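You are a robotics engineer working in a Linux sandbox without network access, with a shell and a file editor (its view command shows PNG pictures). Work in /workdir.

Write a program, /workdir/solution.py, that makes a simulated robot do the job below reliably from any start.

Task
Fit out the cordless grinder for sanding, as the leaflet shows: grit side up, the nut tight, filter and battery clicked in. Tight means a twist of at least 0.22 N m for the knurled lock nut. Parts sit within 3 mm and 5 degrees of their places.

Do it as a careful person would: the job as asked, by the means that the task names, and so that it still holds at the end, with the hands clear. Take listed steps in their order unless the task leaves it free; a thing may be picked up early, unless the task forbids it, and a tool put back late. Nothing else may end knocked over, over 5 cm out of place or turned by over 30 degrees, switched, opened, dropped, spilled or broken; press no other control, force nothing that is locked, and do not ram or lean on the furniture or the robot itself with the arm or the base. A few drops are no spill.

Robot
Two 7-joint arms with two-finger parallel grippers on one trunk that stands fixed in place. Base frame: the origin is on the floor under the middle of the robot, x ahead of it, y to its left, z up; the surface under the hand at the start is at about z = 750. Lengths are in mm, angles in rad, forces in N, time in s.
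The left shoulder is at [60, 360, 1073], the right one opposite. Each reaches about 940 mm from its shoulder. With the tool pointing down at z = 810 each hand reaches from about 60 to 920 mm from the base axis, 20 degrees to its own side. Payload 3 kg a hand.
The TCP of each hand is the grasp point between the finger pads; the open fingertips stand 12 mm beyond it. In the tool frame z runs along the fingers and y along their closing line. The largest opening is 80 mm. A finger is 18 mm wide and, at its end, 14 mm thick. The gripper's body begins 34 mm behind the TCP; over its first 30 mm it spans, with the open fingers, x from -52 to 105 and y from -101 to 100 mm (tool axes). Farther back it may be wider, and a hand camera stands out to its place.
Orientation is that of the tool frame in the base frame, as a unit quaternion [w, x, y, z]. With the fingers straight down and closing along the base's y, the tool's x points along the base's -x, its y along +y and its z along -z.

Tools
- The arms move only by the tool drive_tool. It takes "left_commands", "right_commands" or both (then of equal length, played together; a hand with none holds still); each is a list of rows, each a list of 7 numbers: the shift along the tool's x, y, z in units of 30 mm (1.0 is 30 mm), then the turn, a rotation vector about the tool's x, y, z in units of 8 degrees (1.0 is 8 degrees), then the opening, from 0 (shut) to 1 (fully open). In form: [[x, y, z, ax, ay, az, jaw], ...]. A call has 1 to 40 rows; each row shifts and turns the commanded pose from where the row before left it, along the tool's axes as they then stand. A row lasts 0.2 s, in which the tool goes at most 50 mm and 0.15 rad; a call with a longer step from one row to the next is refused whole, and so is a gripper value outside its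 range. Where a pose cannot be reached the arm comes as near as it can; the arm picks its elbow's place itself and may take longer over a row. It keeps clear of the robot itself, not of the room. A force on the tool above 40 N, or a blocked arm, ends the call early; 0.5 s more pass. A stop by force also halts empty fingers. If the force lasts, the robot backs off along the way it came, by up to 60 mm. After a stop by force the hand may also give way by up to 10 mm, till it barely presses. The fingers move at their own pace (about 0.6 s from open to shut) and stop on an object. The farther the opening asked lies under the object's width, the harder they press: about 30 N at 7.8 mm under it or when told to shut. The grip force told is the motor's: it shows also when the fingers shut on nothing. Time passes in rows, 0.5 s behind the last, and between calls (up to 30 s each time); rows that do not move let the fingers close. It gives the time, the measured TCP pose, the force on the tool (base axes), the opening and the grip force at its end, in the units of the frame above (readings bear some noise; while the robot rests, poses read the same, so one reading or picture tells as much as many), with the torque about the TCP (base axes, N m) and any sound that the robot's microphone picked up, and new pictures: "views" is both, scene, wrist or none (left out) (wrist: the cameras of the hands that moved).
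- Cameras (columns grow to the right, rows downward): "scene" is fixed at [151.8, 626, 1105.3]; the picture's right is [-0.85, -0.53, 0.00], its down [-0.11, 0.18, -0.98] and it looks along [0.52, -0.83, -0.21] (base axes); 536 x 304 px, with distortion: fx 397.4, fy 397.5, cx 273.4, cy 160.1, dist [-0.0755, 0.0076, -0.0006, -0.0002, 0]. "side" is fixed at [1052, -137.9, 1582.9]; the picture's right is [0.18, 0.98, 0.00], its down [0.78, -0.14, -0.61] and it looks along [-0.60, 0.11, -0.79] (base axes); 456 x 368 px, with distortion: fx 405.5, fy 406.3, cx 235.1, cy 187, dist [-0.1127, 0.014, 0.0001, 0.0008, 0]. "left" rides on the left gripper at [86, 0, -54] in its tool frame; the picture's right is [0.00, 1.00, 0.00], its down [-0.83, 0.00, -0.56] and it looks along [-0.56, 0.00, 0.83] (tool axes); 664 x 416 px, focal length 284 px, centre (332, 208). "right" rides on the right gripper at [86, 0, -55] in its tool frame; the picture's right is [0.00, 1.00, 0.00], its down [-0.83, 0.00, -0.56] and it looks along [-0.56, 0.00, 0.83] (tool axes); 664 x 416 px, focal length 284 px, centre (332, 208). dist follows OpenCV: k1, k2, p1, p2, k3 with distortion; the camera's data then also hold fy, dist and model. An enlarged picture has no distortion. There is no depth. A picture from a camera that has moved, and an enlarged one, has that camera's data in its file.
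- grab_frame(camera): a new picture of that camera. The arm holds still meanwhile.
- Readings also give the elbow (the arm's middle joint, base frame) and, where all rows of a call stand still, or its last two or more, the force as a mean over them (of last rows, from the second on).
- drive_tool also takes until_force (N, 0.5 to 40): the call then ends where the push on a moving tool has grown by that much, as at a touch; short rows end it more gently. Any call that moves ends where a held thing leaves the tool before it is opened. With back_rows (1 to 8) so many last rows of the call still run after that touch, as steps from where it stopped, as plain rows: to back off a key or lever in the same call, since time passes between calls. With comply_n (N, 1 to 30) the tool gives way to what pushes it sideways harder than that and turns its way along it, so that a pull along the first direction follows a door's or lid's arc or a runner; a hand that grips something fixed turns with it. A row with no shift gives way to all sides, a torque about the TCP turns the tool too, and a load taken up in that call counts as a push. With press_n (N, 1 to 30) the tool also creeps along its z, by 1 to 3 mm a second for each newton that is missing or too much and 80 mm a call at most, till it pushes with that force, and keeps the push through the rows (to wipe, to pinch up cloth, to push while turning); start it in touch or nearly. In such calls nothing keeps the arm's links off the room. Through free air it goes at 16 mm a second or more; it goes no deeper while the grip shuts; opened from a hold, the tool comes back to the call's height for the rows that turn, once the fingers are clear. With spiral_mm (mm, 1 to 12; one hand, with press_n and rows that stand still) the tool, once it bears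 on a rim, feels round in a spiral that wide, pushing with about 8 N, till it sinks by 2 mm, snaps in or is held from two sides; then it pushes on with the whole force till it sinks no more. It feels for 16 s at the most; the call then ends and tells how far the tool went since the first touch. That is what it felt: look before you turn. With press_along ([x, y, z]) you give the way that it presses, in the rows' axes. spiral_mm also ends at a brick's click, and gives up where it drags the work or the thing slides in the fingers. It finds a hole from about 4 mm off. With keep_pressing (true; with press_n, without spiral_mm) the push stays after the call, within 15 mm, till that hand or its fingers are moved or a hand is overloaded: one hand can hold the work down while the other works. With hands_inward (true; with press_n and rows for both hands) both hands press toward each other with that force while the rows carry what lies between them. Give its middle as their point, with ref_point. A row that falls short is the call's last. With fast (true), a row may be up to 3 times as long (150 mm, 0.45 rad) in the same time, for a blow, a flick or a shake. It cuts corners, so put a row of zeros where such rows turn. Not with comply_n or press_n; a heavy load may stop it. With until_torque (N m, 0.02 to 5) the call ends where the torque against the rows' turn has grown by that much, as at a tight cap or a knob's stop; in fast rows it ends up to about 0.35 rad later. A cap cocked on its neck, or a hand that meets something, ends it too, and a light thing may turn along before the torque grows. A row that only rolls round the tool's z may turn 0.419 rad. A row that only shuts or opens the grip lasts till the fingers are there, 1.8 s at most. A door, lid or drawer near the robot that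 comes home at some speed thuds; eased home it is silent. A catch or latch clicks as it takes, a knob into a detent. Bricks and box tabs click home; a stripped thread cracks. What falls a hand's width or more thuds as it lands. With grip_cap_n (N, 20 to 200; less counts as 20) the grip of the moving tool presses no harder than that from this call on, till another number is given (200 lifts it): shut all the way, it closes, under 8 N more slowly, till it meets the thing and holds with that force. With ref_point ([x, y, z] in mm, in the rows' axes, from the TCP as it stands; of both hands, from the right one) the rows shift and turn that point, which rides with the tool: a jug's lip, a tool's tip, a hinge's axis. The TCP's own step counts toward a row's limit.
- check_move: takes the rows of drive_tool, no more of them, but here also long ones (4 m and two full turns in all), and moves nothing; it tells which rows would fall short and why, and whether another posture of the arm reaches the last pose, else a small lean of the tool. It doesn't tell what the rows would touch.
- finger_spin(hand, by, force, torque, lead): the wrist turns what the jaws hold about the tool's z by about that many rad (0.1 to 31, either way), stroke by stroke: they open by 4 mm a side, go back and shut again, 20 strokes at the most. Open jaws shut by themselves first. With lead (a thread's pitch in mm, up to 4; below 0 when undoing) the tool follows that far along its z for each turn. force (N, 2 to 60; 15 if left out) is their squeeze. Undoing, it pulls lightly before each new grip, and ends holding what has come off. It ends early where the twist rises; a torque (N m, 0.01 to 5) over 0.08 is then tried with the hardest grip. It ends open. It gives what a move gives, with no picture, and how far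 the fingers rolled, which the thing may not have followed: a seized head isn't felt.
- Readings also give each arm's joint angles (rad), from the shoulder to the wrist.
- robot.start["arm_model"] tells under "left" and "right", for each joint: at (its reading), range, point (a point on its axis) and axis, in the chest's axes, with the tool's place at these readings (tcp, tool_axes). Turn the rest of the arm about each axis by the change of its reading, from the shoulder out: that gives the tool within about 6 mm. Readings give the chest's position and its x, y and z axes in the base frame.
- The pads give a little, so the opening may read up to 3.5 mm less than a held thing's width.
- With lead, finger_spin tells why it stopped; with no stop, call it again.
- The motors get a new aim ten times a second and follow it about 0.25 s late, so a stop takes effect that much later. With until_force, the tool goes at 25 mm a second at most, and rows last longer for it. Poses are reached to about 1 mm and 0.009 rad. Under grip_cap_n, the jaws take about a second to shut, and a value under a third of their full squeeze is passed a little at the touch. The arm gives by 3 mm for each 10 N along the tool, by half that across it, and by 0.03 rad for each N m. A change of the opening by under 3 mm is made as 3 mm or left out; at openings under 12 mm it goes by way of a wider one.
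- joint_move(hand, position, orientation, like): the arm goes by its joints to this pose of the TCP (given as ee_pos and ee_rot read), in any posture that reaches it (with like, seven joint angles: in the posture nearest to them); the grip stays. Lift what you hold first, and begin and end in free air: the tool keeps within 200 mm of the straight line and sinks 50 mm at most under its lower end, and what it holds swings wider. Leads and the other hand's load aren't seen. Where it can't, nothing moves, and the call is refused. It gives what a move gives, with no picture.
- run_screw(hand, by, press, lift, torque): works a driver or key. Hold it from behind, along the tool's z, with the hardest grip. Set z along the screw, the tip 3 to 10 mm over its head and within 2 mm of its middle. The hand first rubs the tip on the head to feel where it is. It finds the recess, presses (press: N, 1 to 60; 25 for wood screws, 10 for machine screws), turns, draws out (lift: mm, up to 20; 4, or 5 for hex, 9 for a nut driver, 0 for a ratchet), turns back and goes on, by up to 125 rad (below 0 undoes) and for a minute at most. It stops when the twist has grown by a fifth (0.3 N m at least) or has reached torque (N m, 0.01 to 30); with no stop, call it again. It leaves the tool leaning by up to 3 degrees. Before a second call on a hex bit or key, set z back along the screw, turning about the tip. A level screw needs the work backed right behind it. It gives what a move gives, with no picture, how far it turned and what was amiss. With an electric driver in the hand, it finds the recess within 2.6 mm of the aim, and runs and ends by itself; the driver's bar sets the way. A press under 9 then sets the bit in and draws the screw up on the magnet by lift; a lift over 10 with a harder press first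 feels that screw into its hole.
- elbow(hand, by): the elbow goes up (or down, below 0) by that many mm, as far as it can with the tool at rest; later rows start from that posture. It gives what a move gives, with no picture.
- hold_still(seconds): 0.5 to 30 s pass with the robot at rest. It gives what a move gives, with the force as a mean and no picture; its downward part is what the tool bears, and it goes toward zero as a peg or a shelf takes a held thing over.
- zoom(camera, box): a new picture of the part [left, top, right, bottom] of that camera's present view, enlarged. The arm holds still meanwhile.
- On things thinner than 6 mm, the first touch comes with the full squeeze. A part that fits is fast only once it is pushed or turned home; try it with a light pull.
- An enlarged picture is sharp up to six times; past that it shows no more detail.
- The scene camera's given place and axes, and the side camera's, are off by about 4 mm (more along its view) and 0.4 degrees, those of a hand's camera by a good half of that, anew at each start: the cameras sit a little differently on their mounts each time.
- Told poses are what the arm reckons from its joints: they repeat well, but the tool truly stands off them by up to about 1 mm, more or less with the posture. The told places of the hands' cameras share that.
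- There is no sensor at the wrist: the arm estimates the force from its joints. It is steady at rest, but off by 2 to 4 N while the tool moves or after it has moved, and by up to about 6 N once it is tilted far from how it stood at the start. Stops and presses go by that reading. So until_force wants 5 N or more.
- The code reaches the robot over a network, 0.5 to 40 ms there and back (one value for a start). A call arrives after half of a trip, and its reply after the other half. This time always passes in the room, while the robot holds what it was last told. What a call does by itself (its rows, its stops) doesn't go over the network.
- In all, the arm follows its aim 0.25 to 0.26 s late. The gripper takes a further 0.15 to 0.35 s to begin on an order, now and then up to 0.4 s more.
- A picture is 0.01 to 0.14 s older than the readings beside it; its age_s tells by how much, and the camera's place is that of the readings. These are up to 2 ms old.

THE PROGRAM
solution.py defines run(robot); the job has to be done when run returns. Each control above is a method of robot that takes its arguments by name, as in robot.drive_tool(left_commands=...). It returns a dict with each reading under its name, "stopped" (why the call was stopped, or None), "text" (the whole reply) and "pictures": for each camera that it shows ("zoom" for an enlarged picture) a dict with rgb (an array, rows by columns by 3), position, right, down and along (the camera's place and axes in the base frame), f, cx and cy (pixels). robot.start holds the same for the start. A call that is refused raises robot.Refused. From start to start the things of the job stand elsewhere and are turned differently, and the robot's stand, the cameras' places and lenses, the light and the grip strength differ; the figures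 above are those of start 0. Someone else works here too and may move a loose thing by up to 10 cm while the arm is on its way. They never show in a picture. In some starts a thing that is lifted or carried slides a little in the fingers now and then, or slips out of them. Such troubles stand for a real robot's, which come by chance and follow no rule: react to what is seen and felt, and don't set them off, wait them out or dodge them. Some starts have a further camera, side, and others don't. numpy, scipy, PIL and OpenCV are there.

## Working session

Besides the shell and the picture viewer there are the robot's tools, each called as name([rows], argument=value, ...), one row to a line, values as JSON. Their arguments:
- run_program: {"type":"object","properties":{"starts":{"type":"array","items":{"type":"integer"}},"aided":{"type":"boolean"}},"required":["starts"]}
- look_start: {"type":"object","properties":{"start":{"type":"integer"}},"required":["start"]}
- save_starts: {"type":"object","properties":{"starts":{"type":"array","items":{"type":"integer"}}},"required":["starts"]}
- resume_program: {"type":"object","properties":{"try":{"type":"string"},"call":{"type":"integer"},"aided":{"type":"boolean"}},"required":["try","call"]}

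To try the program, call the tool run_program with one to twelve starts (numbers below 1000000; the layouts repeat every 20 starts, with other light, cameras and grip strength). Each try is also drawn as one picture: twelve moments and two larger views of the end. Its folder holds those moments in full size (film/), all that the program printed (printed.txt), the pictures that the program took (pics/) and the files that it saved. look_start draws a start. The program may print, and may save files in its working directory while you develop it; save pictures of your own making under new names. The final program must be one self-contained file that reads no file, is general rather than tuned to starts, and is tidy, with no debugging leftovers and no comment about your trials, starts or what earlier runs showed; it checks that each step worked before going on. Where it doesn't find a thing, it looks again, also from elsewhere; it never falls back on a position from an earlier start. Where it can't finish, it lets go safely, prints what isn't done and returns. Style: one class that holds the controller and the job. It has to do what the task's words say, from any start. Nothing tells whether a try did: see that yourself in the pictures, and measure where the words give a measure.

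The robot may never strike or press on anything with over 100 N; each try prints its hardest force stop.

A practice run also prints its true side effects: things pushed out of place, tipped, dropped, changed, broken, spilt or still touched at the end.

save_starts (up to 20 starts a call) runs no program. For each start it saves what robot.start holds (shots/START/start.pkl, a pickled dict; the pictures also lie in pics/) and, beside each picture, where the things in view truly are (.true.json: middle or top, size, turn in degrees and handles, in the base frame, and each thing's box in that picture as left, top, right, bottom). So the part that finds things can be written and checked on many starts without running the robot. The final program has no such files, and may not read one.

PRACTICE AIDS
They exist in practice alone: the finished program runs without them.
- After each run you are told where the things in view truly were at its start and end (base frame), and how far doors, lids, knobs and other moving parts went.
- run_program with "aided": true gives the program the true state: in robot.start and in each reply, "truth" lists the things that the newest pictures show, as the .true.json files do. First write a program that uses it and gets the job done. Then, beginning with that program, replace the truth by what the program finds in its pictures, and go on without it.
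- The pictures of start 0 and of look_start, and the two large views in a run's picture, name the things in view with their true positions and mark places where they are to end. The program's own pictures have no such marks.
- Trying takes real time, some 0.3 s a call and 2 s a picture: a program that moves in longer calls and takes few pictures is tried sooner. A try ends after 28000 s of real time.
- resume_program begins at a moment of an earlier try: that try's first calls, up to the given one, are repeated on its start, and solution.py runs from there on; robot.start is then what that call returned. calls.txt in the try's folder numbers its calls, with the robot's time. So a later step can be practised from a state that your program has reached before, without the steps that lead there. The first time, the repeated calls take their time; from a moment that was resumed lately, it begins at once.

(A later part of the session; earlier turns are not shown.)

```bash
cd /workdir && cat src/c_vision.py
```

```text
# ---------------------------------------------------------------- pictures

def make_view(picture, tool, opening, offset=np.eye(4), mount=np.eye(4), white=200.0):
    """A picture with its camera; offset and mount are how far the arm and the camera stand off their told poses."""
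    told = frame(picture["position"], np.column_stack([picture[k] for k in ("right", "down", "along")]))
    camera = offset @ told @ mount
    rgb = np.asarray(picture["rgb"], np.float32)
    tone = cv2.GaussianBlur(np.sqrt(rgb + 10), (0, 0), 0.8)
    hsv = cv2.cvtColor(cv2.GaussianBlur(rgb / np.float32(white), (0, 0), 1.2), cv2.COLOR_RGB2HSV)
    return Record(rgb=rgb, tone=tone, hsv=hsv, camera=camera, eye=camera[:3, 3], f=picture["f"],
                  centre=np.array([picture["cx"], picture["cy"]]) - 0.5, size=np.array(rgb.shape[1::-1]),
                  grain=max(0.05, np.percentile(np.linalg.norm(np.diff(tone, axis=1), axis=2), 40)),
                  tool=tool, opening=opening)


def project(view, points):
    """Pixels of points, and the mm that one pixel spans there."""
    local = (points - view.eye) @ view.camera[:3, :3]
    scale = np.maximum(local[..., 2], 1.0) / view.f
    return local[..., :2] / scale[..., None] + view.centre, scale


def in_sight(view, points, things):
    """Which points lie in the picture with no finger and none of the (shape, pose) things before them."""
    pixels, _ = project(view, points)
    seen = ((pixels > 4) & (pixels < view.size - 5)).all(1)
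    for solids, pose in [(finger_solids(view.opening, 1.0), view.tool)] + [(s.solids, p) for s, p in things]:
        back = inverse(pose)
        seen[seen] = ~hidden(solids, apply(back, view.eye), apply(back, points[seen]))
    return seen


def sample(image, pixels):
    grid = pixels.astype(np.float32).reshape(len(pixels), -1, 2)
    values = cv2.remap(image, grid, None, cv2.INTER_LINEAR, borderMode=cv2.BORDER_REPLICATE)
    return values.reshape(pixels.shape[:-1] + image.shape[2:])


def picture_normals(view, across):
    """Normals in the picture of the edges whose planes of sight have these normals."""
    return unit((across @ view.camera[:3, :3])[..., :2])


def match_edges(view, points, across, reach):
    """For each model edge point, the plane of sight of the picture's edge within reach, and its strength."""
    pixels, scale = project(view, points)
    normal = picture_normals(view, across)
    span = np.maximum(reach / scale, 2.0)
    step = 0.5 if span.max() < 12 else 1.0
    steps = step * np.arange(-int(span.max() / step) - 3, int(span.max() / step) + 4)
    line = pixels[:, None] + steps[:, None] * normal[:, None]
    along = (normal[:, ::-1] * (1, -1))[:, None]
    profile = np.mean([sample(view.tone, line + k * along) for k in (-2.4, -1.2, 0, 1.2, 2.4)], 0)
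    slope = np.linalg.norm(np.gradient(profile, step, axis=1), axis=2) / view.grain
    before, here, after = slope[:, :-2], slope[:, 1:-1], slope[:, 2:]
    off = steps[1:-1] / span[:, None]
    merit = (here >= before) * (here > after) * (np.abs(off) < 1) * here / (here + 6) * np.exp(-off ** 2)
    pick = np.arange(len(points)), merit.argmax(1)
    bend = np.minimum(before[pick] - 2 * here[pick] + after[pick], -1e-6)
    shift = steps[1:-1][pick[1]] + step * np.clip(0.5 * (before[pick] - after[pick]) / bend, -0.5, 0.5)
    place = ((pixels - view.centre) * normal).sum(1) + shift
    planes = unit(np.column_stack([normal, -place / view.f])) @ view.camera[:3, :3].T
    return planes, np.clip((here[pick] - slope.min(1) - 0.8) / 2.5, 0, 1) * (merit[pick] > 0), scale


def visible_edges(thing, pose, view, others):
    eye = apply(inverse(pose), view.eye)
    points, across, rim = map(np.concatenate, zip(outline(thing.edges, eye), barrel_outline(thing.barrels, eye)))
    points, across = apply(pose, points), across @ pose[:3, :3].T
    seen = in_sight(view, points, [(thing, pose)] + others)
    return points[seen], across[seen], rim[seen]


def fit(thing, pose, views, others, slack, reaches=(4, 2.5, 1.5, 1, 0.7), edges=visible_edges, axes=np.eye(3)):
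    """Refine a pose so that the thing's edges lie on those in the views.

    slack is how far the pose is expected to be off: along the three axes and about them.
    Gives the pose, the share of the visible edges that were met, and how many were visible.
    """
    both = np.kron(np.eye(2), axes)
    firmness = both / np.r_[slack[:3], np.radians(slack[3:])] ** 2 @ both.T
    moved = np.zeros(6)
    for reach in reaches:
        found = []
        for view in views:
            points, across, rim = edges(thing, pose, view, others)
            if len(points):
                planes, strength, scale = match_edges(view, points, across, reach)
                found.append((apply(inverse(pose), points), planes, planes @ view.eye,
                              strength, scale, np.where(rim, 1.0, 0.4)))
        if not found:
            return Record(pose=pose, support=0.0, count=0)
        points, planes, levels, strength, scale, worth = map(np.concatenate, zip(*found))
        for _ in range(4):
            middle, placed = apply(pose, thing.middle), apply(pose, points)
            miss = (placed * planes).sum(1) - levels
            weight = strength * worth / (0.2 + 2 * scale ** 2)
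            weight /= (1 + (miss / np.maximum(reach / 2.5, scale)) ** 2) ** 2
            slope = np.hstack([planes, np.cross(placed - middle, planes)])
            step = -np.linalg.solve(slope.T * weight @ slope + firmness, slope.T * weight @ miss + firmness @ moved)
            pose = frame(step[:3]) @ about(middle, turn(step[3:], np.degrees(1))) @ pose
            moved += step
    met = np.sqrt(strength) * np.exp(-(miss / (thing.rough + scale)) ** 2)
    return Record(pose=pose, support=float(met @ worth / worth.sum()), count=len(met))


def edge_distances(view):
    """For each of eight edge directions, how many pixels each pixel lies from such an edge."""
    if not hasattr(view, "distances"):
        dx, dy = (cv2.Sobel(view.tone, -1, *order) / (8 * view.grain) for order in ((1, 0), (0, 1)))
        xx, xy, yy = (cv2.GaussianBlur((a * b).sum(2), (0, 0), 0.6) for a, b in ((dx, dx), (dx, dy), (dy, dy)))
        direction = np.arctan2(2 * xy, xx - yy) / 2
        strength = 20 * np.sqrt(np.hypot(xx - yy, 2 * xy))
        strength = np.maximum(strength - cv2.medianBlur(np.uint8(np.minimum(strength, 255)), 11), 0)
        edges = cv2.Canny((strength * np.cos(direction)).astype(np.int16),
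                          (strength * np.sin(direction)).astype(np.int16), 20, 50, L2gradient=True) > 0
        view.distances = np.array([
            cv2.distanceTransform(np.uint8(~(edges & (np.cos(2 * direction - k * np.pi / 4) > 0.7))), cv2.DIST_L2, 3)
            for k in range(8)])
        view.distances[:, [0, -1]] = view.distances[:, :, [0, -1]] = 99
    return view.distances


def edge_scores(view, edges, shifts, tolerance, most=90):
    """How well the model's edges lie on the picture's for each shift of them, from 0 to 1."""
    points, across, rim = (column[::len(column) // most + 1] for column in edges)
    if not len(points):
        return np.zeros(len(shifts))
    normal = picture_normals(view, across)
    kind = np.round(np.arctan2(normal[:, 1], normal[:, 0]) * 8 / np.pi).astype(int) % 8
    pixels, scale = project(view, points + shifts[:, None])
    column, row = np.moveaxis(np.clip(pixels + 0.5, 0, view.size - 1).astype(int), -1, 0)
    miss = np.minimum(edge_distances(view)[kind, row, column], 99) * scale
    worth = np.where(rim, 1.0, 0.5)
    return np.exp(-(miss / (tolerance + 0.5 * scale)) ** 2) @ worth / worth.sum()


def grid(reach, step, height=0):
    """Shifts on a square grid, on several levels if a height is given."""
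    side, levels = np.arange(-reach, reach + 0.01, step), np.arange(-height, height + 0.01, step)
    return np.stack(np.meshgrid(side, side, levels), -1).reshape(-1, 3)


def finger_edges(_thing, pose, view, _others):
    ends = FINGER_EDGES + view.opening / 2 * Y
    ends = apply(pose, np.vstack([ends, ends * (1, -1, 1)]))
    points = np.vstack([np.linspace(a, b, 16) for a, b in ends])
    across = unit(np.cross(np.repeat(ends[:, 1] - ends[:, 0], 16, axis=0), view.eye - points))
    return points, across, np.ones(len(points), bool)


def find_mount(view):
    """How far a hand's camera stands off its told pose, from where it sees the open fingers."""
    shifts = grid(8, 0.8, 8) @ view.tool[:3, :3].T
    scores = edge_scores(view, finger_edges(None, view.tool, view, None), shifts, 0.6)
    found = fit(Record(middle=np.zeros(3), rough=0.5), frame(shifts[scores.argmax()]) @ view.tool, [view], None,
                (3, 3, 3, 0.2, 0.2, 0.2), (1.2, 0.8, 0.6), finger_edges)
    return inverse(view.camera) @ view.tool @ inverse(found.pose) @ view.camera, found.support


def white_of(view):
    """The colour that the pale bench has in this view."""
    pixels = view.rgb[::3, ::3].reshape(-1, 3)
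    low, high = np.percentile(pixels.min(1), (88, 98))
    return np.median(pixels[(pixels.min(1) >= low) & (pixels.min(1) <= high)], axis=0)


def colour_share(colour, points, views, others):
    """The share of the points in sight that show the colour, or None if none is in sight."""
    hits = []
    for view in views:
        column, row = project(view, points[in_sight(view, points, others)])[0].round().astype(int).T
        hits += list(colour(view.hsv[row, column]))
    return float(np.mean(hits)) if hits else None


def contrast(thing, pose, view, others):
    """How much the thing's colour differs from that around it."""
    points, across, rim = visible_edges(thing, pose, view, others)
    inside = apply(pose, thing.skin)
    inside, around = inside[in_sight(view, inside, others)], (points + 4 * across)[rim]
    if not (len(inside) and len(around)):
        return 0.0
    inside, around = (sample(view.tone, project(view, group)[0]) for group in (inside, around))
    return np.median(np.linalg.norm(around - np.median(inside, axis=0), axis=1))


def share_in_sight(thing, pose, view, others):
    return in_sight(view, apply(pose, thing.skin), others).mean()


def rate(thing, found, views, others):
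    """Add to a fit its merit: edges met, in the right colours.  The disc's colour tells which face shows."""
    found.merit = found.support * min(1.0, found.count / 30)
    slant = angle(views[0].eye - found.pose[:3, 3], found.pose[:3, 2])
    if hasattr(thing, "colour") and not (thing.by_rim and 80 < slant < 100):
        skin = apply(found.pose, thing.skin)
        share = colour_share(thing.colour, skin, views, others) or 0
        if thing is DISC and share and (colour_share(GRIT, skin, views, others) > share / 2) != (slant < 90):
            found.pose = found.pose @ about(thing.middle, turn(X, 180))
        found.merit *= min(1.0, 0.3 + 1.4 * share)
        found.merit *= min(1.0, 0.5 + 0.8 * contrast(thing, found.pose, views[0], others))
    if hasattr(thing, "button"):
        facing = [v for v in views if angle(v.eye - found.pose[:3, 3], found.pose[:3, 1]) < 72]
        share = colour_share(ORANGE, apply(found.pose, thing.button), facing, others)
        found.merit *= 1.0 if share is None else 0.75 + 0.3 * share
    return found


def best_pose(thing, guesses, views, others, slack, tolerance, tries=6, axes=np.eye(3)):
    """Score (pose, shifts) guesses coarsely, refine the most promising ones and give the best."""
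    stride = len(thing.edges) // 250 * 2 + 1
    sparse = Record(edges=thing.edges[::stride], barrels=thing.barrels[::stride], solids=thing.solids)
    ranked = []
    for pose, shifts in guesses:
        scores = sum(edge_scores(view, visible_edges(sparse, pose, view, []), shifts, tolerance) for view in views)
        for _ in range(3):
            peak = shifts[scores.argmax()]
            ranked.append((scores.max(), frame(peak) @ pose))
            scores[np.abs(shifts - peak).max(1) < 1.5 * tolerance] = 0
    ranked.sort(key=lambda entry: -entry[0])
    reaches = np.geomspace(1.6 * tolerance, 0.7, 6)
    fits = [fit(thing, pose, views, others, slack, reaches, axes=axes) for _, pose in ranked[:tries]]
    return best(rate(thing, found, views, others) for found in fits)


def best(fits):
    return max(fits, key=lambda found: found.merit)


def polish(thing, found, views, others):
    """Try for a clearly better fit from the twins of a pose, and from poses that are turned a little either way."""
    turns = [about(thing.middle, turn(axis, degrees)) for degrees in (-16, 16, -8, 8, -8, 8)
             for axis in ((X, Y, Z) if thing.period else (X, Y))]
    for changes in [thing.twins, *([change] for change in turns), thing.twins]:
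        tries = [fit(thing, found.pose @ change, views, others, (5, 5, 3, 10, 10, 10), (5, 4, 3, 2, 1.5, 1, 0.7))
                 for change in changes]
        other = best([found] + [rate(thing, other, views, others) for other in tries])
        found = other if other.merit > found.merit + 0.03 else found
    return found


def settle_yaw(found, views, others):
    """The best of the guard's fits from poses turned about its axis, which only its few end edges tell apart."""
    return best(rate(GUARD, fit(GUARD, found.pose @ turn(Z, yaw), views, others, (1, 1, 1, 1, 1, 3), (1.5, 1, 0.7, 0.5)),
                     views, others) for yaw in np.arange(-10, 11, 2.5))


def find_kit(views):
    """The kit's pose, searched about the largest purple patch."""
    patches = []
    for view in views:
        mask = cv2.morphologyEx(np.uint8(PURPLE(view.hsv)), cv2.MORPH_OPEN, np.ones((3, 3)))
        _, _, stats, middles = cv2.connectedComponentsWithStats(cv2.dilate(mask, np.ones((7, 7))))
        for area, pixel in zip(stats[1:, 4], middles[1:]):
            ray = view.camera[:3, :3] @ np.r_[(pixel - view.centre) / view.f, 1]
            patches.append((area, view.eye + ray * (BENCH_Z + 18 + PURPLE_MIDDLE[2] - view.eye[2]) / ray[2]))
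    if not patches:
        return Record(merit=0.0)
    place = max(patches, key=lambda patch: patch[0])[1]
    guesses = [(frame(place) @ turn(Z, yaw) @ frame(-PURPLE_MIDDLE), grid(48, 4, 4)) for yaw in range(0, 360, 4)]
    return best_pose(KIT, guesses, views, [], (10, 10, 10, 0.05, 0.05, 5), 4, tries=3)


def relief(kit, things):
    """A function that tells how high the bench and the things on it are at points of the kit's frame."""
    def cell(points):
        x, y = (np.clip(points[..., i] / 3 + 200.5, 0, 449).astype(int) for i in (0, 1))
        return x, y

    heights = np.full((450, 450), -18, np.float32)
    for thing, pose in things:
        if not hasattr(thing, "fine_skin"):
            thing.fine_skin = np.vstack([surface_samples(solid, 3) for solid in thing.solids])
        points = apply(inverse(kit) @ pose, thing.fine_skin)
        np.maximum.at(heights, cell(points), np.float32(points[:, 2]))
    heights = cv2.morphologyEx(heights, cv2.MORPH_CLOSE, np.ones((3, 3)))
    return lambda points: heights[cell(points)]


def resting_guesses(thing, rests, kit, ground, spot, reach, step):
    """The ways in which a part can lie near a spot of the kit's frame: leaning where that lowers it."""
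    skin = thing.skin[::len(thing.skin) // (900 if thing.by_rim else 300) * 2 + 1]
    around = ground(spot + grid(reach + np.ptp(skin, axis=0).max() / 2, 3))
    leans = FLAT + [turn(turn(Z, way)[:3, 0], lean) for lean in thing.leans
                    for way in range(0, 360, 15 if thing.by_rim else 45 if thing.period else 30)
                    if np.ptp(around) > 4 and rests is not ON_EDGE]
    flat = grid(reach, step)
    for rest, yaw in itertools.product(rests, range(0, thing.period or 1, 15)):
        poses = frame(spot * (1, 1, 0)) @ leans @ turn(Z, yaw) @ rest @ frame(-thing.middle)
        heights = np.array([(ground(points + flat[:, None]) - points[:, 2]).max(1)
                            for points in (apply(pose, skin) for pose in poses)])
        lowest = heights <= np.minimum(heights.min(0) + (0 if thing.period else np.ptp(skin) / 20), heights[0] - 2)
        lowest[0] = True
        for pose, height, keep in zip(poses, heights, lowest):
            if keep.any():
                yield kit @ frame(height[keep].mean() * Z) @ pose, (
                    flat[keep] + (height[keep] - height[keep].mean())[:, None] * Z) @ kit[:3, :3].T


def likely_spots(thing, kit, ground, view, others, most, near=None):
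    """Spots of the kit's frame where the view shows the part's colour on nothing that is known."""
    cell, size = 4, np.ptp(thing.skin, axis=0)
    cells = np.stack(np.meshgrid(np.arange(-290, 230, cell), np.arange(-270, 550, cell), 0.0), -1)[:, :, 0]
    cells[..., 2] = ground(cells) + size.min() / 2 + 1
    points = apply(kit, cells.reshape(-1, 3))
    shown = in_sight(view, points, others)
    column, row = project(view, points[shown])[0].round().astype(int).T
    near_edges = (edge_distances(view)[:, row, column] < 0.6 * size.max()).mean(0)
    plan = np.uint8(15 * sample(view.tone, project(view, apply(kit, cells))[0]))
    behind = cv2.medianBlur(plan, int(1.3 * size.max() / cell) * 2 + 1)
    chance = np.minimum(np.linalg.norm(np.float32(plan) - behind, axis=2) / 20, 1).ravel() ** 2 * shown
    chance[shown] *= thing.colour(view.hsv[row, column]) * near_edges ** 2
    chance = cv2.GaussianBlur(chance.reshape(cells.shape[:2]), (0, 0), size.max() / 4.5 / cell)
    chance /= 1 + (np.maximum(distance(BOARD, cells * (1, 1, 0)), 0) / 160) ** 2
    if near is not None:
        chance /= np.sqrt(1 + ((cells - near)[..., :2] ** 2).sum(2) / 100 ** 2)
    spots = []
    while len(spots) < most and chance.max() > 0.05:
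        spots.append(cells.reshape(-1, 3)[chance.argmax()])
        chance[np.abs(cells - spots[-1])[..., :2].max(-1) < 34] = 0
    return spots


def distinctness(thing, pose, view, others):
    """How much better a pose meets the picture's edges than it would if shifted: little on stripes or rough things."""
    points, across, rim = visible_edges(thing, pose, view, others)
    if not len(points):
        return 0.0
    worth, tolerance, supports = np.where(rim, 1.0, 0.4), thing.rough + project(view, points)[1], []
    for way in [0 * X] + [(view.camera @ turn(Z, a))[:3, 0] for a in range(0, 360, 45)]:
        shifted = points + max(3.5, 2.5 * tolerance.mean()) * way
        planes, strength, _ = match_edges(view, shifted, across, 0.7)
        miss = ((shifted - view.eye) * planes).sum(1)
        supports.append(np.sqrt(strength) * np.exp(-(miss / tolerance) ** 2) @ worth / worth.sum())
    return supports[0] - max(supports[1:])


def find_resting(thing, kit, ways, spot, view, others, reach, tries):
    """The best pose of a part that lies within reach of a spot, in one of the (ground, rests) ways."""
    step, fits = 2 if np.ptp(thing.skin) < 50 else 4, []
    around = spot + grid(reach + np.ptp(thing.skin) / 2, 3)
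    for ground, rests in {(ground(around).tobytes(), id(rests)): (ground, rests) for ground, rests in ways}.values():
        guesses = resting_guesses(thing, rests, kit, ground, spot, reach, step)
        found = best_pose(thing, guesses, [view], others, (5, 5, 1.5, 1, 1, 10), 0.75 * step, tries)
        found = polish(thing, found, [view], others) if reach < 20 else found
        if is_small_ring(thing):
            found.merit *= min(1.0, 0.55 + 2 * distinctness(thing, found.pose, view, others))
        if room(apply(found.pose, thing.skin), others) < -4 or share_in_sight(thing, found.pose, view, others) < 0.6:
            found.merit *= 0.5
        fits.append(found)
    return best(fits)
```

```bash
cd /workdir && ls runs | tail -30 | tr '\n' ' '; ls runs/040_start62 | head; ls runs/040_start62/pics | wc -l; cat tools/ed.py; cat tools/core.py | head -80; cat dev/wrap.py; cat dev/m_all.py dev/m_one.py dev/m_chaos.py
```

```text
038_start44 038_start46 038_start47 038_start48 038_start49 038_start52 038_start57 038_start58 039_start10 039_start42 039_start46 039_start61 039_start73 039_start9 040_start41 040_start43 040_start45 040_start50 040_start60 040_start62 040_start64 040_start66 040_start67 040_start72 041_start41 042_start41 043_start41 044_start41 045_start41 046_start41 calls.txt
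film.png
log.txt
printed.txt
rec.pkl
solution.py
states.pkl
0
def sub(f,a,b,n=1):
    f='/workdir/'+f; s=open(f).read(); assert a in s,(f,a); open(f,'w').write(s.replace(a,b,n))
def method(name,text,f='src/e_job.py'):
    """replace a method or function (up to the next def or rule at the same indent)"""
    import re
    f='/workdir/'+f; s=open(f).read()
    m=re.search(r'^( *)def %s\('%name,s,re.M); assert m,name; ind=m.group(1)
    e=re.compile(r'\n\n+(?=%s\S)'%(' {0,%d}'%len(ind))).search(s,m.end())
    open(f,'w').write(s[:m.start()]+text.strip('\n')+(s[e.start():] if e else '\n\n\n') if text.strip() else s[:m.start()]+s[e.end():])
import glob,pickle,sys,json,time
for _f in sorted(glob.glob('/workdir/src/*.py')): exec(compile(open(_f).read(),_f,'exec'))
np.set_printoptions(precision=2, suppress=True, linewidth=170)
def rpose(r,h):
    q=r[h+'_ee_rot']; return frame(r[h+'_ee_pos'],Rotation.from_quat([*q[1:],q[0]]).as_matrix())
def load(f,mount=None):
    p=pickle.load(open(f,'rb')); r=p['read']
    h=min(('left','right'),key=lambda h:np.linalg.norm(np.array(r[h+'_ee_pos'])-p['position']))
    v=make_view(p,rpose(r,h),r[h+'_opening'],np.eye(4),np.eye(4) if mount is None else mount[h]); v.hand=h; v.name=f; v.truth=p.get('truth'); v.pic=p
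    return v
def draw(v,things,others=(),sc=1,gain=1.4):
    im=(255*(v.rgb[:,:,::-1]/255)**(1/gain)).astype(np.uint8); im=cv2.resize(im,None,fx=sc,fy=sc,interpolation=cv2.INTER_CUBIC)
    for i,(s,p) in enumerate(things):
        P,A,rim=visible_edges(s,p,v,[t for j,t in enumerate(things) if j!=i]+list(others))
        for q,r in zip(project(v,P)[0],rim): cv2.circle(im,tuple(np.round(((q+.5)*sc-.5)*8).astype(int)),6,(0,0,255) if r else (255,255,0),-1,cv2.LINE_AA,3)
    return im[::-1,::-1].copy()
def mont(ims,cols,out='/tmp/m.png'):
    H=max(i.shape[0] for i in ims);W=max(i.shape[1] for i in ims)
    M=np.zeros((-(-len(ims)//cols)*H,cols*W,3),np.uint8)
    for k,i in enumerate(ims): M[k//cols*H:k//cols*H+i.shape[0],k%cols*W:k%cols*W+i.shape[1]]=i
    cv2.imwrite(out,M)

import os
sys.path.insert(0,'/workdir/tools')
from truth import truth
TN={'guard':'disc guard','flange':'brass inner flange','backing pad':'rubber backing pad','fibre disc':'red fibre disc','lock nut':'knurled lock nut','filter':'orange dust filter','battery':'battery pack'}
def run_pics(d):
    """pictures of a run, with readings if there is a record"""
    fs=[f for f in sorted(glob.glob(d+'/pics/*.png'),key=lambda f:int(os.path.basename(f).split('_')[0])) if not os.path.basename(f).startswith('000')]
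    out=[]
    if os.path.exists(d+'/rec.pkl'):
        st,log=pickle.load(open(d+'/rec.pkl','rb')); read=dict(st); base=min(pickle.load(open(d+'/states.pkl','rb'))) if os.path.exists(d+'/states.pkl') else 0; i=len(fs)-sum(len(r['pictures']) for n,k,r in log if not isinstance(r,str))
        for c,(n,k,r) in enumerate(log):
            if isinstance(r,str): continue
            read.update(r)
            for cam,p in r['pictures'].items():
                h=k['camera']; out.append(Record(file=fs[i],p=p,hand=h,tool=rpose(read,h),opening=read[h+'_opening'],call=c+1+base,zoom=cam=='zoom',truth={t['name']:t for t in r.get('truth') or []})); i+=1
    else:
        h=None
        for f in fs:
            p=json.load(open(f[:-4]+'.json')); c=f[:-4].split('_')[-1]; h=h if c=='zoom' else c
            cam=frame(p['position'],np.column_stack([p[k] for k in('right','down','along')]))
            out.append(Record(file=f,p=p,hand=h,tool=cam@inverse(CAMERA),opening=79.9,call=0,zoom=c=='zoom',truth={}))
    return out
def pview(q,cams=None):
    p=dict(q.p); p['rgb']=cv2.imread(q.file)[:,:,::-1]
    v=make_view(p,q.tool,q.opening,**(cams[q.hand] if cams else {})); v.name=q.file; return v
def run_setup(d):
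    P=run_pics(d); c=d+'/setup.pkl'
    if not os.path.exists(c):
        cams={}
        for h in('left','right'):
            v=pview([q for q in P if q.hand==h][0]); cams[h]=dict(mount=find_mount(v)[0],white=white_of(v))
        kit=find_kit([pview([q for q in P if q.hand==h][0],cams) for h in cams]).pose
        pickle.dump((cams,kit),open(c,'wb'))
    return (P,*pickle.load(open(c,'rb')))
def fixed(kit): return [(KIT,kit),(LEAFLET,kit@LEAFLET_POSE),(PAD,kit@frame(PAD_POST)),(DISC,kit@frame(DISC_POST))]
import zlib
def state(d,c):
    return Record(**pickle.loads(zlib.decompress(pickle.load(open(d+'/states.pkl','rb'))[c])))
def sh(v): return '<%s %s>'%(v[:3,3].round(2),rotvec(v).round(1))
def gv(d,name):
    q=[q for q in run_pics(d) if name in q.file][0]; S=pickle.load(open(d+'/states.pkl','rb')); s=state(d,q.call)
    return pview(q,s.cameras),s
def job_at(d,c):
    class R: start={'pictures':{}}
    j=GrinderJob(R); vars(j).update(vars(state(d,c)))
    if j.held: j.held.part=[p for p in PARTS if p.name==j.held.part][0]
    return j
def cv_(d,c):
    q=[q for q in run_pics(d) if q.call==c][0]; return pview(q,state(d,c).cameras)


# ======== dev only
import pickle as _pk, time as _time, traceback as _tb, zlib as _z
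np.set_printoptions(precision=2, suppress=True, linewidth=170)
class Rec:
    def __init__(s,robot): s.r=robot; s.start=robot.start; s.Refused=robot.Refused; s.log=[]; s.truth={}; s.note(robot.start); s.t0=_time.time(); s.tcall=0; s.out=[]; s.states={}; s.job=None
    def note(s,r):
        for t in r.get('truth') or []: s.truth[t['name']]=t
    def __getattr__(s,n):
        def f(**k):
            t=_time.time()
            try: r=getattr(s.r,n)(**k)
            except s.Refused as e: s.log.append((n,k,str(e))); s.say('REFUSED',n,str(e)[:200]); raise
            s.tcall+=_time.time()-t
            s.log.append((n,k,r)); s.note(r)
            return r
        return f
    def say(s,*a): s.out.append('[%d] '%(len(s.log)+BASE)+' '.join(str(x) for x in a))
    def save(s):
        if 'replay' in vars(s.r): print('\n'.join(s.out)); return
        def slim(r):
            if isinstance(r,str): return r
            r=dict(r); r['pictures']={c:{k:v for k,v in p.items() if k!='rgb'} for c,p in (r.get('pictures') or {}).items()}; return r
        _pk.dump((slim(s.start),[(n,k,slim(r)) for n,k,r in s.log]),open('rec.pkl','wb'))
        if s.job: snap(s,s.job); _pk.dump(s.states,open('states.pkl','wb'))
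        s.say('real %.0f s, in calls %.0f'%(_time.time()-s.t0,s.tcall))
        open('log.txt','w').write('\n'.join(s.out)+'\n')
TN={'guard':'disc guard','flange':'brass inner flange','backing pad':'rubber backing pad','fibre disc':'red fibre disc','lock nut':'knurled lock nut','filter':'orange dust filter','battery':'battery pack'}
def cmp(rb,part,f):
    t=rb.truth.get(TN[part.name])
    if f is None: return 'None'
    c=apply(f.pose,part.middle); fw=-f.pose[:3,1]
    return '%s merit %.2f at %s yaw %.1f tilt %.1f'%(part.name,f.merit,c,np.degrees(np.arctan2(fw[1],fw[0])),angle(f.pose[:3,2],Z))+(' | err %s true yaw %s tilt %s'%(c-t['centre'],t['yaw'],t['tilt']) if t else '')
def run(robot):
    rb=Rec(robot)
    try: main(rb)
    except Exception: print(_tb.format_exc()[-100:]); rb.say('TRACE',[(f.name,f.lineno) for f in _tb.extract_tb(__import__('sys').exc_info()[2]) if f.name!='g'],_tb.format_exc().splitlines()[-1])
    finally: rb.save()
def short(v):
    if isinstance(v,np.ndarray) and v.shape==(4,4): return '<%s %s>'%(v[:3,3].round(1),rotvec(v).round(1))
    if hasattr(v,'name') and hasattr(v,'solids'): return v.name
    if hasattr(v,'rgb'): return 'view'
    if callable(v): return ''
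    if hasattr(v,'roll'): return '{%s %s d%d w%.0f r%d %s}'%(v.hand,short(v.grip.pose),v.depth,v.grip.width,v.roll,short(v.target))
    if isinstance(v,Record): return '{'+' '.join('%s=%s'%(k,short(x)) for k,x in vars(v).items())+'}'
    if isinstance(v,(list,tuple)): return '['+','.join(short(x) for x in v[:4])+']'
    if isinstance(v,float): return '%.2f'%v
    return str(v)
QUIET='attempt call tool_of rows drive go grip things obstacles body_room finger_room room_at in_reach routes picture awkwardness choose_grip spare_places carrying held_place use park off_post off_rest nudge height_over leads_on plan_watch follow_route mishap effort shows ways_to_lie loose_parts neighbours is_on_post levelled take_stock'.split()
def snap(rb,j):
    d={k:v for k,v in vars(j).items() if k!='robot' and not callable(v)}
    d['reading']={k:v for k,v in j.reading.items() if k.startswith(('left','right'))}
    if j.held: d['held']=Record(**{**vars(j.held),'part':j.held.part.name})
    rb.states[len(rb.log)+BASE]=_z.compress(_pk.dumps(d))
def traced(rb):
    rb.start={'pictures':{},**rb.start}; j=GrinderJob(rb); depth=[0]; rb.job=j
    if STATE:
        d=_pk.loads(_z.decompress(bytes.fromhex(STATE))); vars(j).update(d); j.reading.update(rb.start); rb.start=dict(j.reading)
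        j.lost.update({p.name:apply(inverse(j.kit),j.tool[:3,3]) for p in PARTS if p.name not in j.places and p.name not in j.lost and not (j.held and j.held.part==p.name)})
        if j.held: j.held.part=[p for p in PARTS if p.name==j.held.part][0]; j.hand=j.held.hand
    def wrap(n,f):
        def g(*a,**k):
            t=_time.time(); i=len(rb.out); rb.say(' '*depth[0]+n,*map(short,a)); depth[0]+=1; k0=j.kit; c0=len(rb.log)
            try: r=f(*a,**k)
            except RuntimeError as e: rb.out[i]+=' !! '+str(e).split('; the comm')[0][-50:]; raise
            finally: depth[0]-=1
            x=''
            if n in('sight_kit','sight_spindle'): p=apply(inverse(k0)@j.tool,30*Z); x='moved %s kit %s s%.2f n%d'%(apply(j.kit,p)-apply(k0,p),short(j.kit),FIT[0].support,FIT[0].count)
            if n=='sight_held': x='in hand %s at %s m%.2f'%(short(j.held.pose),short(j.held_place()),LAST[0].merit)
            if n=='settle': x='%d calls, at %s'%(len(rb.log)-c0,short(j.held_place()))
            if n=='travel': x='%d calls room %.0f j %s'%(len(rb.log)-c0,j.room_at(a[0]),np.round(j.reading[j.hand+'_joint angles'],1))
            if n in('search','inspect'): x=short(j.places.get(a[0].name))
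            if n=='sight': x='%s %s m%.2f n%d'%(r,short(j.places[a[0].name]),BEST[0].merit,BEST[0].count)
            elif r is not None and not x: x=short(r)
            rb.out[i]+=' -> '+x+(' (%.0fs)'%(_time.time()-t) if _time.time()-t>4 else '')
            return r
        return g
    for n,f in vars(GrinderJob).items():
        if callable(f) and n[0]!='_' and n not in QUIET: setattr(j,n,wrap(n,getattr(j,n)))
    c=j.call
    def call(control,**k):
        snap(rb,j); r=c(control,**k); h=j.hand
        if control in('grab_frame','zoom'): return r
        if control=='check_move':
            if 'fall short' in r['text']: rb.say(' '*depth[0]+'CHECK',r['text'][:230].replace('\n',' ').replace('(1 is at the shoulder)','').replace('another posture of the arm reaches the last pose','AP').replace('hand would fall short',''))
            return r
        o={a:b for a,b in k.items() if 'commands' not in a}; F=np.array(r[h+'_force'])
        extra={a:b for a,b in r.items() if not a.startswith(('left','right','chest')) and not a.startswith('stopped') and a not in('clock','text','pictures','truth','stops so far')}
        if o or r['stopped'] or extra or np.abs(F).max()>6 or abs(r[h+'_opening']-OP.get(h,0))>.5:
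            rb.say(' '*depth[0]+'*',control if control!='drive_tool' else h,o or '',apply(inverse(j.kit if j.kit is not None else np.eye(4)),j.tool[:3,3]).round(1),'F',F,'o',r[h+'_opening'],extra or '',(r['stopped'] or '').replace('the force on the tool changed by as much as was asked','TOUCH').split('; the commanded')[0])
        OP[h]=r[h+'_opening']
        return r
    j.call=call
    return j
LAST=[None]; OP={}; FIT=[None]
_fit=fit
def fit(*a,**k):
    FIT[0]=_fit(*a,**k); return FIT[0]
_rate=rate
def rate(*a):
    LAST[0]=_rate(*a); return LAST[0]
BEST=[None]
def _keep(f):
    def g(*a,**k):
        BEST[0]=f(*a,**k); return BEST[0]
    return g
best_pose=_keep(best_pose); polish=_keep(polish)
LEN={'guard':450,'flange':300,'backing pad':520,'fibre disc':480,'lock nut':280,'filter':380,'battery':220}
def chaos(rb,j,odds,seed=0):
    """practice: let parts fall on the way"""
    rng=np.random.default_rng([seed,int(np.sum(rb.start['pictures']['scene']['rgb'])) if rb.start.get('pictures',{}).get('scene') else 0])
    left={n:rng.uniform(0,LEN[n]) for n in odds if rng.random()<odds[n]}; on=[0]; tr,dr=j.travel,j.drive
    def travel(g):
        on[0]=1
        try: tr(g)
        finally: on[0]=0
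    def drive(*poses,**k):
        n=j.held.part.name if j.loaded and on[0] else None
        if n in left:
            way=[j.tool]+subdivide([j.tool,*poses],20,7)
            for i in range(1,len(way)):
                left[n]-=gap(way[i-1],way[i])[0]
                if left[n]<0:
                    del left[n]; dr(*way[1:i+1],**k); rb.say('DROP',n,short(j.held_place()))
                    snap(rb,j); rb.drive_tool(**{j.hand+'_commands':[[0]*6+[1]]*8})
                    if n=='guard': return j.drive(frame(40*Z)@j.tool)
                    return j.grip(0)
        return dr(*poses,**k)
    j.travel,j.drive=travel,drive
    return left
def main(rb):
    traced(rb).run()
def main(rb):
    j=traced(rb); part=[p for p in PARTS if p.name not in j.fitted][0]
    step=dict(zip([p.name for p in PARTS],(j.fit_guard, j.slide_on, j.lay_on, j.lay_on, j.screw_on, j.click_in, j.click_in)))[part.name]
    global ATTEMPTS; ATTEMPTS=3
    j.recover(part.by_rim)
    if not j.held: j.find(part)
    j.attempt(j.install,part,step)
def main(rb):
    j=traced(rb); rb.say('CHAOS',chaos(rb,j,ODDS,SEED)); j.run()ls: cannot access 'runs/040_start62/pics': No such file or directory
```

```bash
cd /workdir && cat src/a_geom.py src/d_plan.py; sed -n 280,300p src/e_job.py
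```

```text
"""Fit out a cordless grinder for sanding: guard, flange, pad, disc, nut, filter, battery.

Things are small solid models.  Their edges are fitted to the pictures of the hand
cameras to find them, and their volumes are used to plan grips that touch nothing else.
Poses are 4 x 4 matrices; lengths are in mm and angles in degrees.
"""
import functools
import itertools
from types import SimpleNamespace as Record

import cv2
import numpy as np
from scipy.spatial.transform import Rotation

# ---------------------------------------------------------------- poses

X, Y, Z = np.eye(3)


def unit(v):
    return v / np.maximum(np.linalg.norm(v, axis=-1, keepdims=True), 1e-9)


def frame(origin=(0, 0, 0), axes=np.eye(3)):
    pose = np.eye(4)
    pose[:3, :3], pose[:3, 3] = axes, origin
    return pose


def turn(axis, degrees):
    return frame(axes=Rotation.from_rotvec(np.radians(degrees) * np.asarray(axis)).as_matrix())


def inverse(pose):
    return frame(-pose[:3, 3] @ pose[:3, :3], pose[:3, :3].T)


def apply(pose, points):
    return np.asarray(points, float) @ pose[:3, :3].T + pose[:3, 3]


def about(point, motion):
    """The motion with its turn taken about the point."""
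    return frame(point) @ motion @ frame(-np.asarray(point, float))


def rotvec(pose):
    return Rotation.from_matrix(pose[:3, :3]).as_rotvec(degrees=True)


def angle(a, b):
    return float(np.degrees(np.arccos(np.clip(unit(a) @ unit(b), -1, 1))))


def swing(a, b):
    """The shortest turn that takes direction a to direction b."""
    return turn(unit(np.cross(a, b) + 1e-8 * np.cross(a, (1, 2, 3))), angle(a, b))


def gap(a, b):
    """Distance and angle between two poses."""
    return np.linalg.norm(a[:3, 3] - b[:3, 3]), np.linalg.norm(rotvec(inverse(a) @ b))


def blend(a, b, share):
    return frame(share * (b[:3, 3] - a[:3, 3])) @ a @ turn(rotvec(inverse(a) @ b), share)


def subdivide(poses, step, turn_step):
    """The poses after the first, with more in between where a step would be too long."""
    path = []
    for a, b in zip(poses, poses[1:]):
        way, sweep = gap(a, b)
        count = max(1, int(np.ceil(max(way / step, sweep / turn_step))))
        path += [blend(a, b, (i + 1) / count) for i in range(count)]
    return path


# ---------------------------------------------------------------- solids

def box(x, y, z, bevel=0.0, drawn=True):
    """A box; a single number stands for a span to both sides.  Only drawn solids have edges."""
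    spans = np.array([(-s, s) if np.isscalar(s) else s for s in (x, y, z)], float)
    half = (spans[:, 1] - spans[:, 0]) / 2
    return Record(centre=spans.mean(1), half=half, radii=None, bevel=bevel, drawn=drawn)


def ring(radii, z, at=(0, 0), arc=180, bevel=0.0, drawn=True):
    """An upright cylinder or tube that spans arc degrees to both sides of +y."""
    inner, outer = (-radii, radii) if np.isscalar(radii) else radii
    return Record(centre=np.array([*at, np.mean(z)]), radii=(inner, outer), arc=np.radians(arc),
                  half=np.array([outer, outer, (z[1] - z[0]) / 2]), bevel=bevel, drawn=drawn)


def mirrored(solid, axis=0):
    twin = Record(**vars(solid))
    twin.centre = solid.centre * np.where(np.arange(3) == axis, -1, 1)
    return [solid, twin]


def distance(solid, points):
    """Signed distance of points from a solid."""
    x, y, z = (points[..., i] - solid.centre[i] for i in range(3))
    if solid.radii is None:
        a, b = np.abs(x) - solid.half[0], np.abs(y) - solid.half[1]
    else:
        radius = np.hypot(x, y)
        a, b = np.maximum(solid.radii[0] - radius, radius - solid.radii[1]), -99.0
        if solid.arc < 3.1:
            b = radius * np.sin(np.clip(np.abs(np.arctan2(x, y)) - solid.arc, -1.57, 1.57))
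    a, b, c = a + solid.bevel, b + solid.bevel, np.abs(z) - solid.half[2] + solid.bevel
    outside = np.sqrt(np.maximum(a, 0) ** 2 + np.maximum(b, 0) ** 2 + np.maximum(c, 0) ** 2)
    return outside + np.minimum(np.maximum(np.maximum(a, b), c), 0) - solid.bevel


def hidden(solids, eye, points):
    """Which points the solids hide from the eye."""
    length = np.linalg.norm(eye - points, axis=1)
    rays = (eye - points) / length[:, None] + 1e-9
    result = np.zeros(len(points), bool)
    for solid in solids:
        offset = points - solid.centre
        nearest = offset - np.minimum((offset * rays).sum(1), 0)[:, None] * rays
        pick = np.flatnonzero(~result & ((nearest ** 2).sum(1) < solid.half @ solid.half))
        if not len(pick):
            continue
        o, d = offset[pick], rays[pick]
        axes = (0, 1, 2) if solid.radii is None else (2,)
        cuts = [(side * solid.half[i] - o[:, i]) / d[:, i] for i in axes for side in (-1, 1)]
        for radius in solid.radii or ():
            a, b = (d[:, :2] ** 2).sum(1), (o[:, :2] * d[:, :2]).sum(1)
            root = np.sqrt(np.maximum(b * b - a * ((o[:, :2] ** 2).sum(1) - radius ** 2), 0))
            cuts += [(-b - root) / a, (-b + root) / a]
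        cuts = np.sort(np.clip(cuts, 0, length[pick]), axis=0)
        between = points[pick] + (cuts[1:] + cuts[:-1])[..., None] / 2 * d
        result[pick] = (distance(solid, between) < -0.25).any(0)
    return result


def spread(low, high, spacing):
    """Evenly spaced values inside a span."""
    count = max(1, int(round((high - low) / spacing)))
    return low + (np.arange(count) + 0.5) * (high - low) / count


def edge_samples(solid, spacing):
    """Rows of: a point on an edge, the normals of the two faces there, the edge's radius."""
    rows, half = [], solid.half
    if solid.radii is None:
        for i, s, t in itertools.product(range(3), (-1, 1), (-1, 1)):
            along, one, two = np.roll(np.eye(3), -i, axis=0) * [[1], [s], [t]]
            reach = half[i] - solid.bevel
            if reach > 1:
                rows += [(a * along + half * (one + two), one, two)
                         for a in spread(-reach, reach, max(spacing, reach / 25))]
    else:
        for radius, side in zip(solid.radii, (-1, 1)):
            for a in spread(-solid.arc, solid.arc, min(spacing / radius, 0.4)) if radius > 0 else ():
                out = np.array([np.sin(a), np.cos(a), 0])
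                rows += [(radius * out + s * half[2] * Z, side * out, s * Z) for s in (-1, 1)]
        for end in (-1, 1) if solid.arc < 3.1 else ():
            out = np.array([end * np.sin(solid.arc), np.cos(solid.arc), 0])
            face = end * np.cross(out, Z)
            for radius, s in zip(solid.radii, (-1, 1)):
                rows += [(radius * out + z * Z, face, s * out) for z in spread(-half[2], half[2], spacing / 3)]
                rows += [(r * out + s * half[2] * Z, face, s * Z) for r in spread(*solid.radii, spacing / 2)]
    return np.array([[*(solid.centre + p), *one, *two, solid.bevel] for p, one, two in rows])


def surface_samples(solid, spacing):
    """Points all over a solid's surface."""
    def steps(low, high, size):
        return np.linspace(low, high, int(np.ceil((high - low) / size)) + 1)
    if solid.radii is None:
        grid = np.stack(np.meshgrid(*[steps(-h, h, spacing) for h in solid.half]), -1).reshape(-1, 3)
        grid = grid[(np.abs(grid) > solid.half - 1e-6).any(1)]
        core = np.clip(grid, solid.bevel - solid.half, solid.half - solid.bevel)
        return solid.centre + core + solid.bevel * unit(grid - core)
    points = solid.centre + np.array([
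        (r * np.sin(a), r * np.cos(a), z) for r in steps(max(solid.radii[0], 1), solid.radii[1], spacing)
        for a in steps(-solid.arc, solid.arc, spacing / r) for z in steps(-solid.half[2], solid.half[2], spacing)])
    return points[distance(solid, points) > -0.01]


def shape(solids, spacing=2.5, rough=0.5, by_rim=False, grips=(), twins=(), **traits):
    """A thing made of solids, whose true edges lie within rough of the model's."""
    drawn = [solid for solid in solids if solid.drawn]
    skin = np.vstack([surface_samples(s, max(6.0, s.half.max() / 10)) for s in solids])
    barrels = [[*(s.centre + z * Z), side * s.radii[1]] for s in drawn if s.radii and s.arc > 3.1 for side in (-1, 1)
               for z in spread(s.bevel - s.half[2], s.half[2] - s.bevel, min(spacing, 2))]
    return Record(solids=solids, skin=skin, middle=(skin.min(0) + skin.max(0)) / 2, rough=rough, by_rim=by_rim,
                  grips=grips, twins=twins, edges=np.vstack([edge_samples(s, spacing) for s in drawn]),
                  barrels=np.reshape(barrels, (-1, 4)), **traits)


def outline(edges, eye):
    """For the edges that face the eye: point, outward normal across the view, whether on the rim."""
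    point, one, two, bevel = edges[:, :3], edges[:, 3:6], edges[:, 6:9], edges[:, 9:]
    sight = unit(eye - point)
    first, second = (one * sight).sum(1) > 0, (two * sight).sum(1) > 0
    across, rim = np.cross(np.cross(one, two), sight), first ^ second
    keep = (rim | (first & (bevel[:, 0] < 3))) & (np.linalg.norm(across, axis=1) > 0.3)
    across = unit(across) * np.where((across * (one + two)).sum(1) < 0, -1, 1)[:, None]
    point = point + bevel * (np.where(rim[:, None], across, unit(one + two)) - one - two)
    return point[keep], across[keep], rim[keep]


def barrel_outline(barrels, eye):
    """The same for the sides of upright cylinders, from rows of a point on the axis and a signed radius."""
    sight, radius = (eye - barrels[:, :3]) * (1, 1, 0), np.abs(barrels[:, 3:])
    toward = np.minimum(radius / (np.linalg.norm(sight, axis=1, keepdims=True) + 1e-9), 1)
    across = toward * unit(sight) + np.sign(barrels[:, 3:]) * np.sqrt(1 - toward ** 2) * np.cross(Z, unit(sight))
    point = barrels[:, :3] + radius * across
    keep = (toward[:, 0] < 1) & (np.abs(unit(eye - point)[:, 2]) < 0.9)
    return point[keep], across[keep], keep[keep]


# ---------------------------------------------------------------- room and reach

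SIDES = {"left": 1, "right": -1}
OTHER = {"left": "right", "right": "left"}
REST = {"left": [400, 390, 1150], "right": [400, -550, 1150]}
REST_JOINTS = [0.0, -0.6, 0.0, 2.4, 0.0, 1.3, 0.0]
# The bench, and the room that the hand leaves to other people's things beside the board.
BENCH_TOP = box((-500, 450), (-300, 1200), (-60, -18))
BENCH = Record(solids=[BENCH_TOP, box(140, (482, 520), (-18, -13)), ring(52, (-18, 85), (-70, 585)),
                       box((-70, 300), (552, 1200), (-18, 56)), box((-110, 300), (660, 1200), (-18, 270))])
# Where to look for loose parts, where there is room for one on the board and on the bench,
# and where a flat one juts over the board's edge.
LOOKOUTS = [(20, 370, 0), (-20, -90, 0), (-60, 120, 0)]
SPARE_PLACES = [(-92, y, 0) for y in range(40, 350, 60)] + [
    (-30, 325, 0), (30, 325, 0), (90, 280, 0), (60, 260, 0), (-60, -160, 0), (0, -160, 0)]
BENCH_PLACES = [(-200, y, -18) for y in range(-100, 480, 40)]
EDGE_PLACES = [(-108, y, 0) for y in range(-140, 350, 40)] + [(x, -183, 0) for x in range(-70, 120, 30)]
SURE, LIKELY = 0.82, 0.6   # merits of a fit: enough to find a part, enough to confirm a known one
STAND_OFF = 45             # how far behind a grip the hand stops to look
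SPARE = 14                 # how much wider than a part the fingers open about it
NEIGHBOURLY = 190          # how near a loose part may be in the way of a grip on another
ATTEMPTS = 8
PITCH, TIGHT = 1.5, 0.3    # the spindle's thread, and the torque for the nut in N m
NUT_GRIP_Z = 125.5         # the height of the hand that turns the nut
FEELERS = [(0, 0, 0)] + [apply(turn(Z, 137.5 * k), 0.55 * np.sqrt(k) * X) for k in range(1, 12)]


def room(points, things, limit=25.0):
    """The least distance from the points to the (shape, pose) things, up to a limit."""
    for thing, pose in things:
        local = apply(inverse(pose), points)
        low, high = local.min(0), local.max(0)
        for solid in thing.solids:
            reach = solid.half + max(limit, 0)
            if (low < solid.centre + reach).all() and (high > solid.centre - reach).all():
                near = local[local[:, 2] < solid.centre[2] + reach[2]]
                limit = min(limit, distance(solid, near).min())
    return limit


def drag_ends(start, radius, goals, floor, things):
    """Where a round part can be slid to in a straight line, so that it has less far to go to a goal; best first."""
    def squeeze(begin, ends):
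        line = np.linspace(begin, ends, 40)
        free = [distance(solid, apply(inverse(pose), line)) for thing, pose in things for solid in thing.solids
                if solid is not floor and solid is not BENCH_TOP]
        return np.maximum(radius - np.min(free, axis=(0, 1)), 0)

    def remaining(point):
        return (np.linalg.norm(goals - point, axis=1) + 10 * squeeze(point, goals)).min()

    ends = np.vstack([goals, [start + way * turn(Z, a)[:3, 0] for a in ALL_ROUND for way in (25, 50, 80, 120)]])
    ends = ends[(squeeze(start, ends) <= squeeze(start, start) + 1)
                & (np.abs(ends - floor.centre) < floor.half - 20)[:, :2].all(1)]
    gains = remaining(start) - np.array([remaining(end) + np.linalg.norm(end - start) / 2 for end in ends])
    return [ends[i] for i in np.argsort(-gains) if gains[i] > 8]


def arm_posture(hand, tool):
    """Roughly where the wrist's joints and the elbow stand for a tool pose, and the wrist's angles."""
    shoulder = np.array([60, 360 * SIDES[hand], 1073])
    along, wrist = tool[:3, 2], apply(tool, (0, 0, -207))
    joint = wrist
    for _ in range(3):
        span, line = np.linalg.norm(joint - shoulder), unit(joint - shoulder)
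        ahead = np.clip((span ** 2 + 327 ** 2 - 393 ** 2) / (2 * span), -326, 326)
        elbow = shoulder + ahead * line + np.sqrt(327 ** 2 - ahead ** 2) * unit(Z - line[2] * line)
        back = unit(np.cross(along, np.cross(elbow - wrist, along)))
        joint = wrist + 88 * back
    roll = SIDES[hand] * np.degrees(np.arctan2(back @ tool[:3, 1], back @ tool[:3, 0]))
    return Record(span=np.linalg.norm(joint - shoulder), roll=(roll + 225) % 360 - 225,
                  bend=np.degrees(np.arctan2((elbow - joint) @ back, (joint - elbow) @ along)),
                  twist=angle(np.cross(along, back), np.cross(elbow - shoulder, joint - elbow)),
                  links=np.array([wrist, wrist - 35 * along, joint, joint + 65 * np.cross(along, back),
                                  0.7 * joint + 0.3 * elbow, 0.35 * joint + 0.65 * elbow, elbow]))


def strain(hand, tool, least_bend=-15):
    """How awkward a tool pose is for an arm; infinite where it is out of reach."""
    arm = arm_posture(hand, tool)
    if not (250 < arm.span < 712 and -195 < arm.roll < 105 and least_bend < arm.bend < 165 and arm.twist < 140):
        return np.inf
    return (max(0, arm.span - 660) / 10 + max(0, 25 - arm.bend) ** 2 / 50 + max(0, arm.twist - 105) / 3
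            + max(0, abs(arm.roll + 45) - 120) / 10 + abs(arm.roll) / 200)


def seats_of(part):
    """The poses in which a part sits rightly on the grinder, as targets that cost nothing."""
    return [(part.seat @ turn(Z, yaw), 0) for yaw in range(0, 360, part.period or 15)]


def even_roll(hand, poses):
    """A way through the poses on which the wrist rolls evenly from its first angle to its last."""
    way = [poses[0]] + subdivide(poses, 120, 30)
    rolls = np.array([arm_posture(hand, pose).roll for pose in way])
    excess = rolls - np.linspace(rolls[0], rolls[-1], len(way))
    return [pose @ turn(Z, SIDES[hand] * degrees) for pose, degrees in zip(way, excess)]


def fingers_down(tool):
    return about(tool[:3, 3], swing(tool[:3, 2], -Z)) @ tool


def routes(hand, start, goal):
    """Groups of ways between two poses; a way has up to three legs: up, across and down.

    On later ones the fingers point down in between, which keeps the wrist off its stops.  The last are drawn by lot.
    """
    def route(between, rises):
        way = even_roll(hand, [frame(rise * Z) @ pose for pose, rise in zip([start, *between, goal], rises)])
        return [way[:1], way[1:], [goal]]

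    half, dice = blend(start, goal, 0.5), np.random.default_rng(0)
    yield [[[goal]]]
    for back, between in itertools.product((0, 80), (
            [half], [fingers_down(half)], [fingers_down(start), fingers_down(goal)])):
        heights = np.array([start, *between, goal])[:, 2, 3]
        yield (route(frame(-back * X) @ between, heights.max() + extra - heights) for extra in (0, 25, 50, 80, 120, 180))
    for size in np.repeat([100, 150, 200, 250], 4):
        yield (route([frame(dice.uniform(-0.7, 0.7, 3) * (size, size, 0)) @ blend(half, fingers_down(half), share)],
                     dice.uniform(0, size, 3)) for share in np.linspace(0, 1, 15))


def aim(target, way, lean, yaw):
    """The tool pose whose camera looks at a point from this far, leaning from straight down toward yaw."""
    upright = turn(Z, yaw) @ turn(Y, 34 - lean) @ DOWN
    return frame(target - apply(upright @ CAMERA, way * Z)) @ upright



    def sight(self, part):
        """Measure a part anew in an enlarged picture, and tell whether it is still about its noted place."""
        pose, others = self.kit @ self.places[part.name], self.things(but=part)
        views = [self.picture(apply(pose, part.skin))]
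        found = best_pose(part, [(pose, grid(4, 1))], views, others, (4, 4, 1, 2, 2, 6), 1.5, tries=2)
        found = found if found.merit > 0.9 else polish(part, found, views, others)
        if found.merit > LIKELY:
            self.places[part.name] = inverse(self.kit) @ found.pose
        return found.merit > LIKELY

    def ways_to_lie(self, part):
        """A lost part's (ground, rests): one that has been elsewhere before may lie on other parts, or on its edge."""
        bare = relief(self.kit, [(KIT, self.kit)])
        if self.lost[part.name] is None:
            return [(bare, part.rests)]
        heaped = relief(self.kit, [(thing, pose) for thing, pose in self.things(but=part)
                                   if thing is KIT or hasattr(thing, "seat")])
        return [(heaped, part.rests), (bare, part.rests)] + [(bare, ON_EDGE)] * is_small_ring(part)

    def examine(self, part, place):
```

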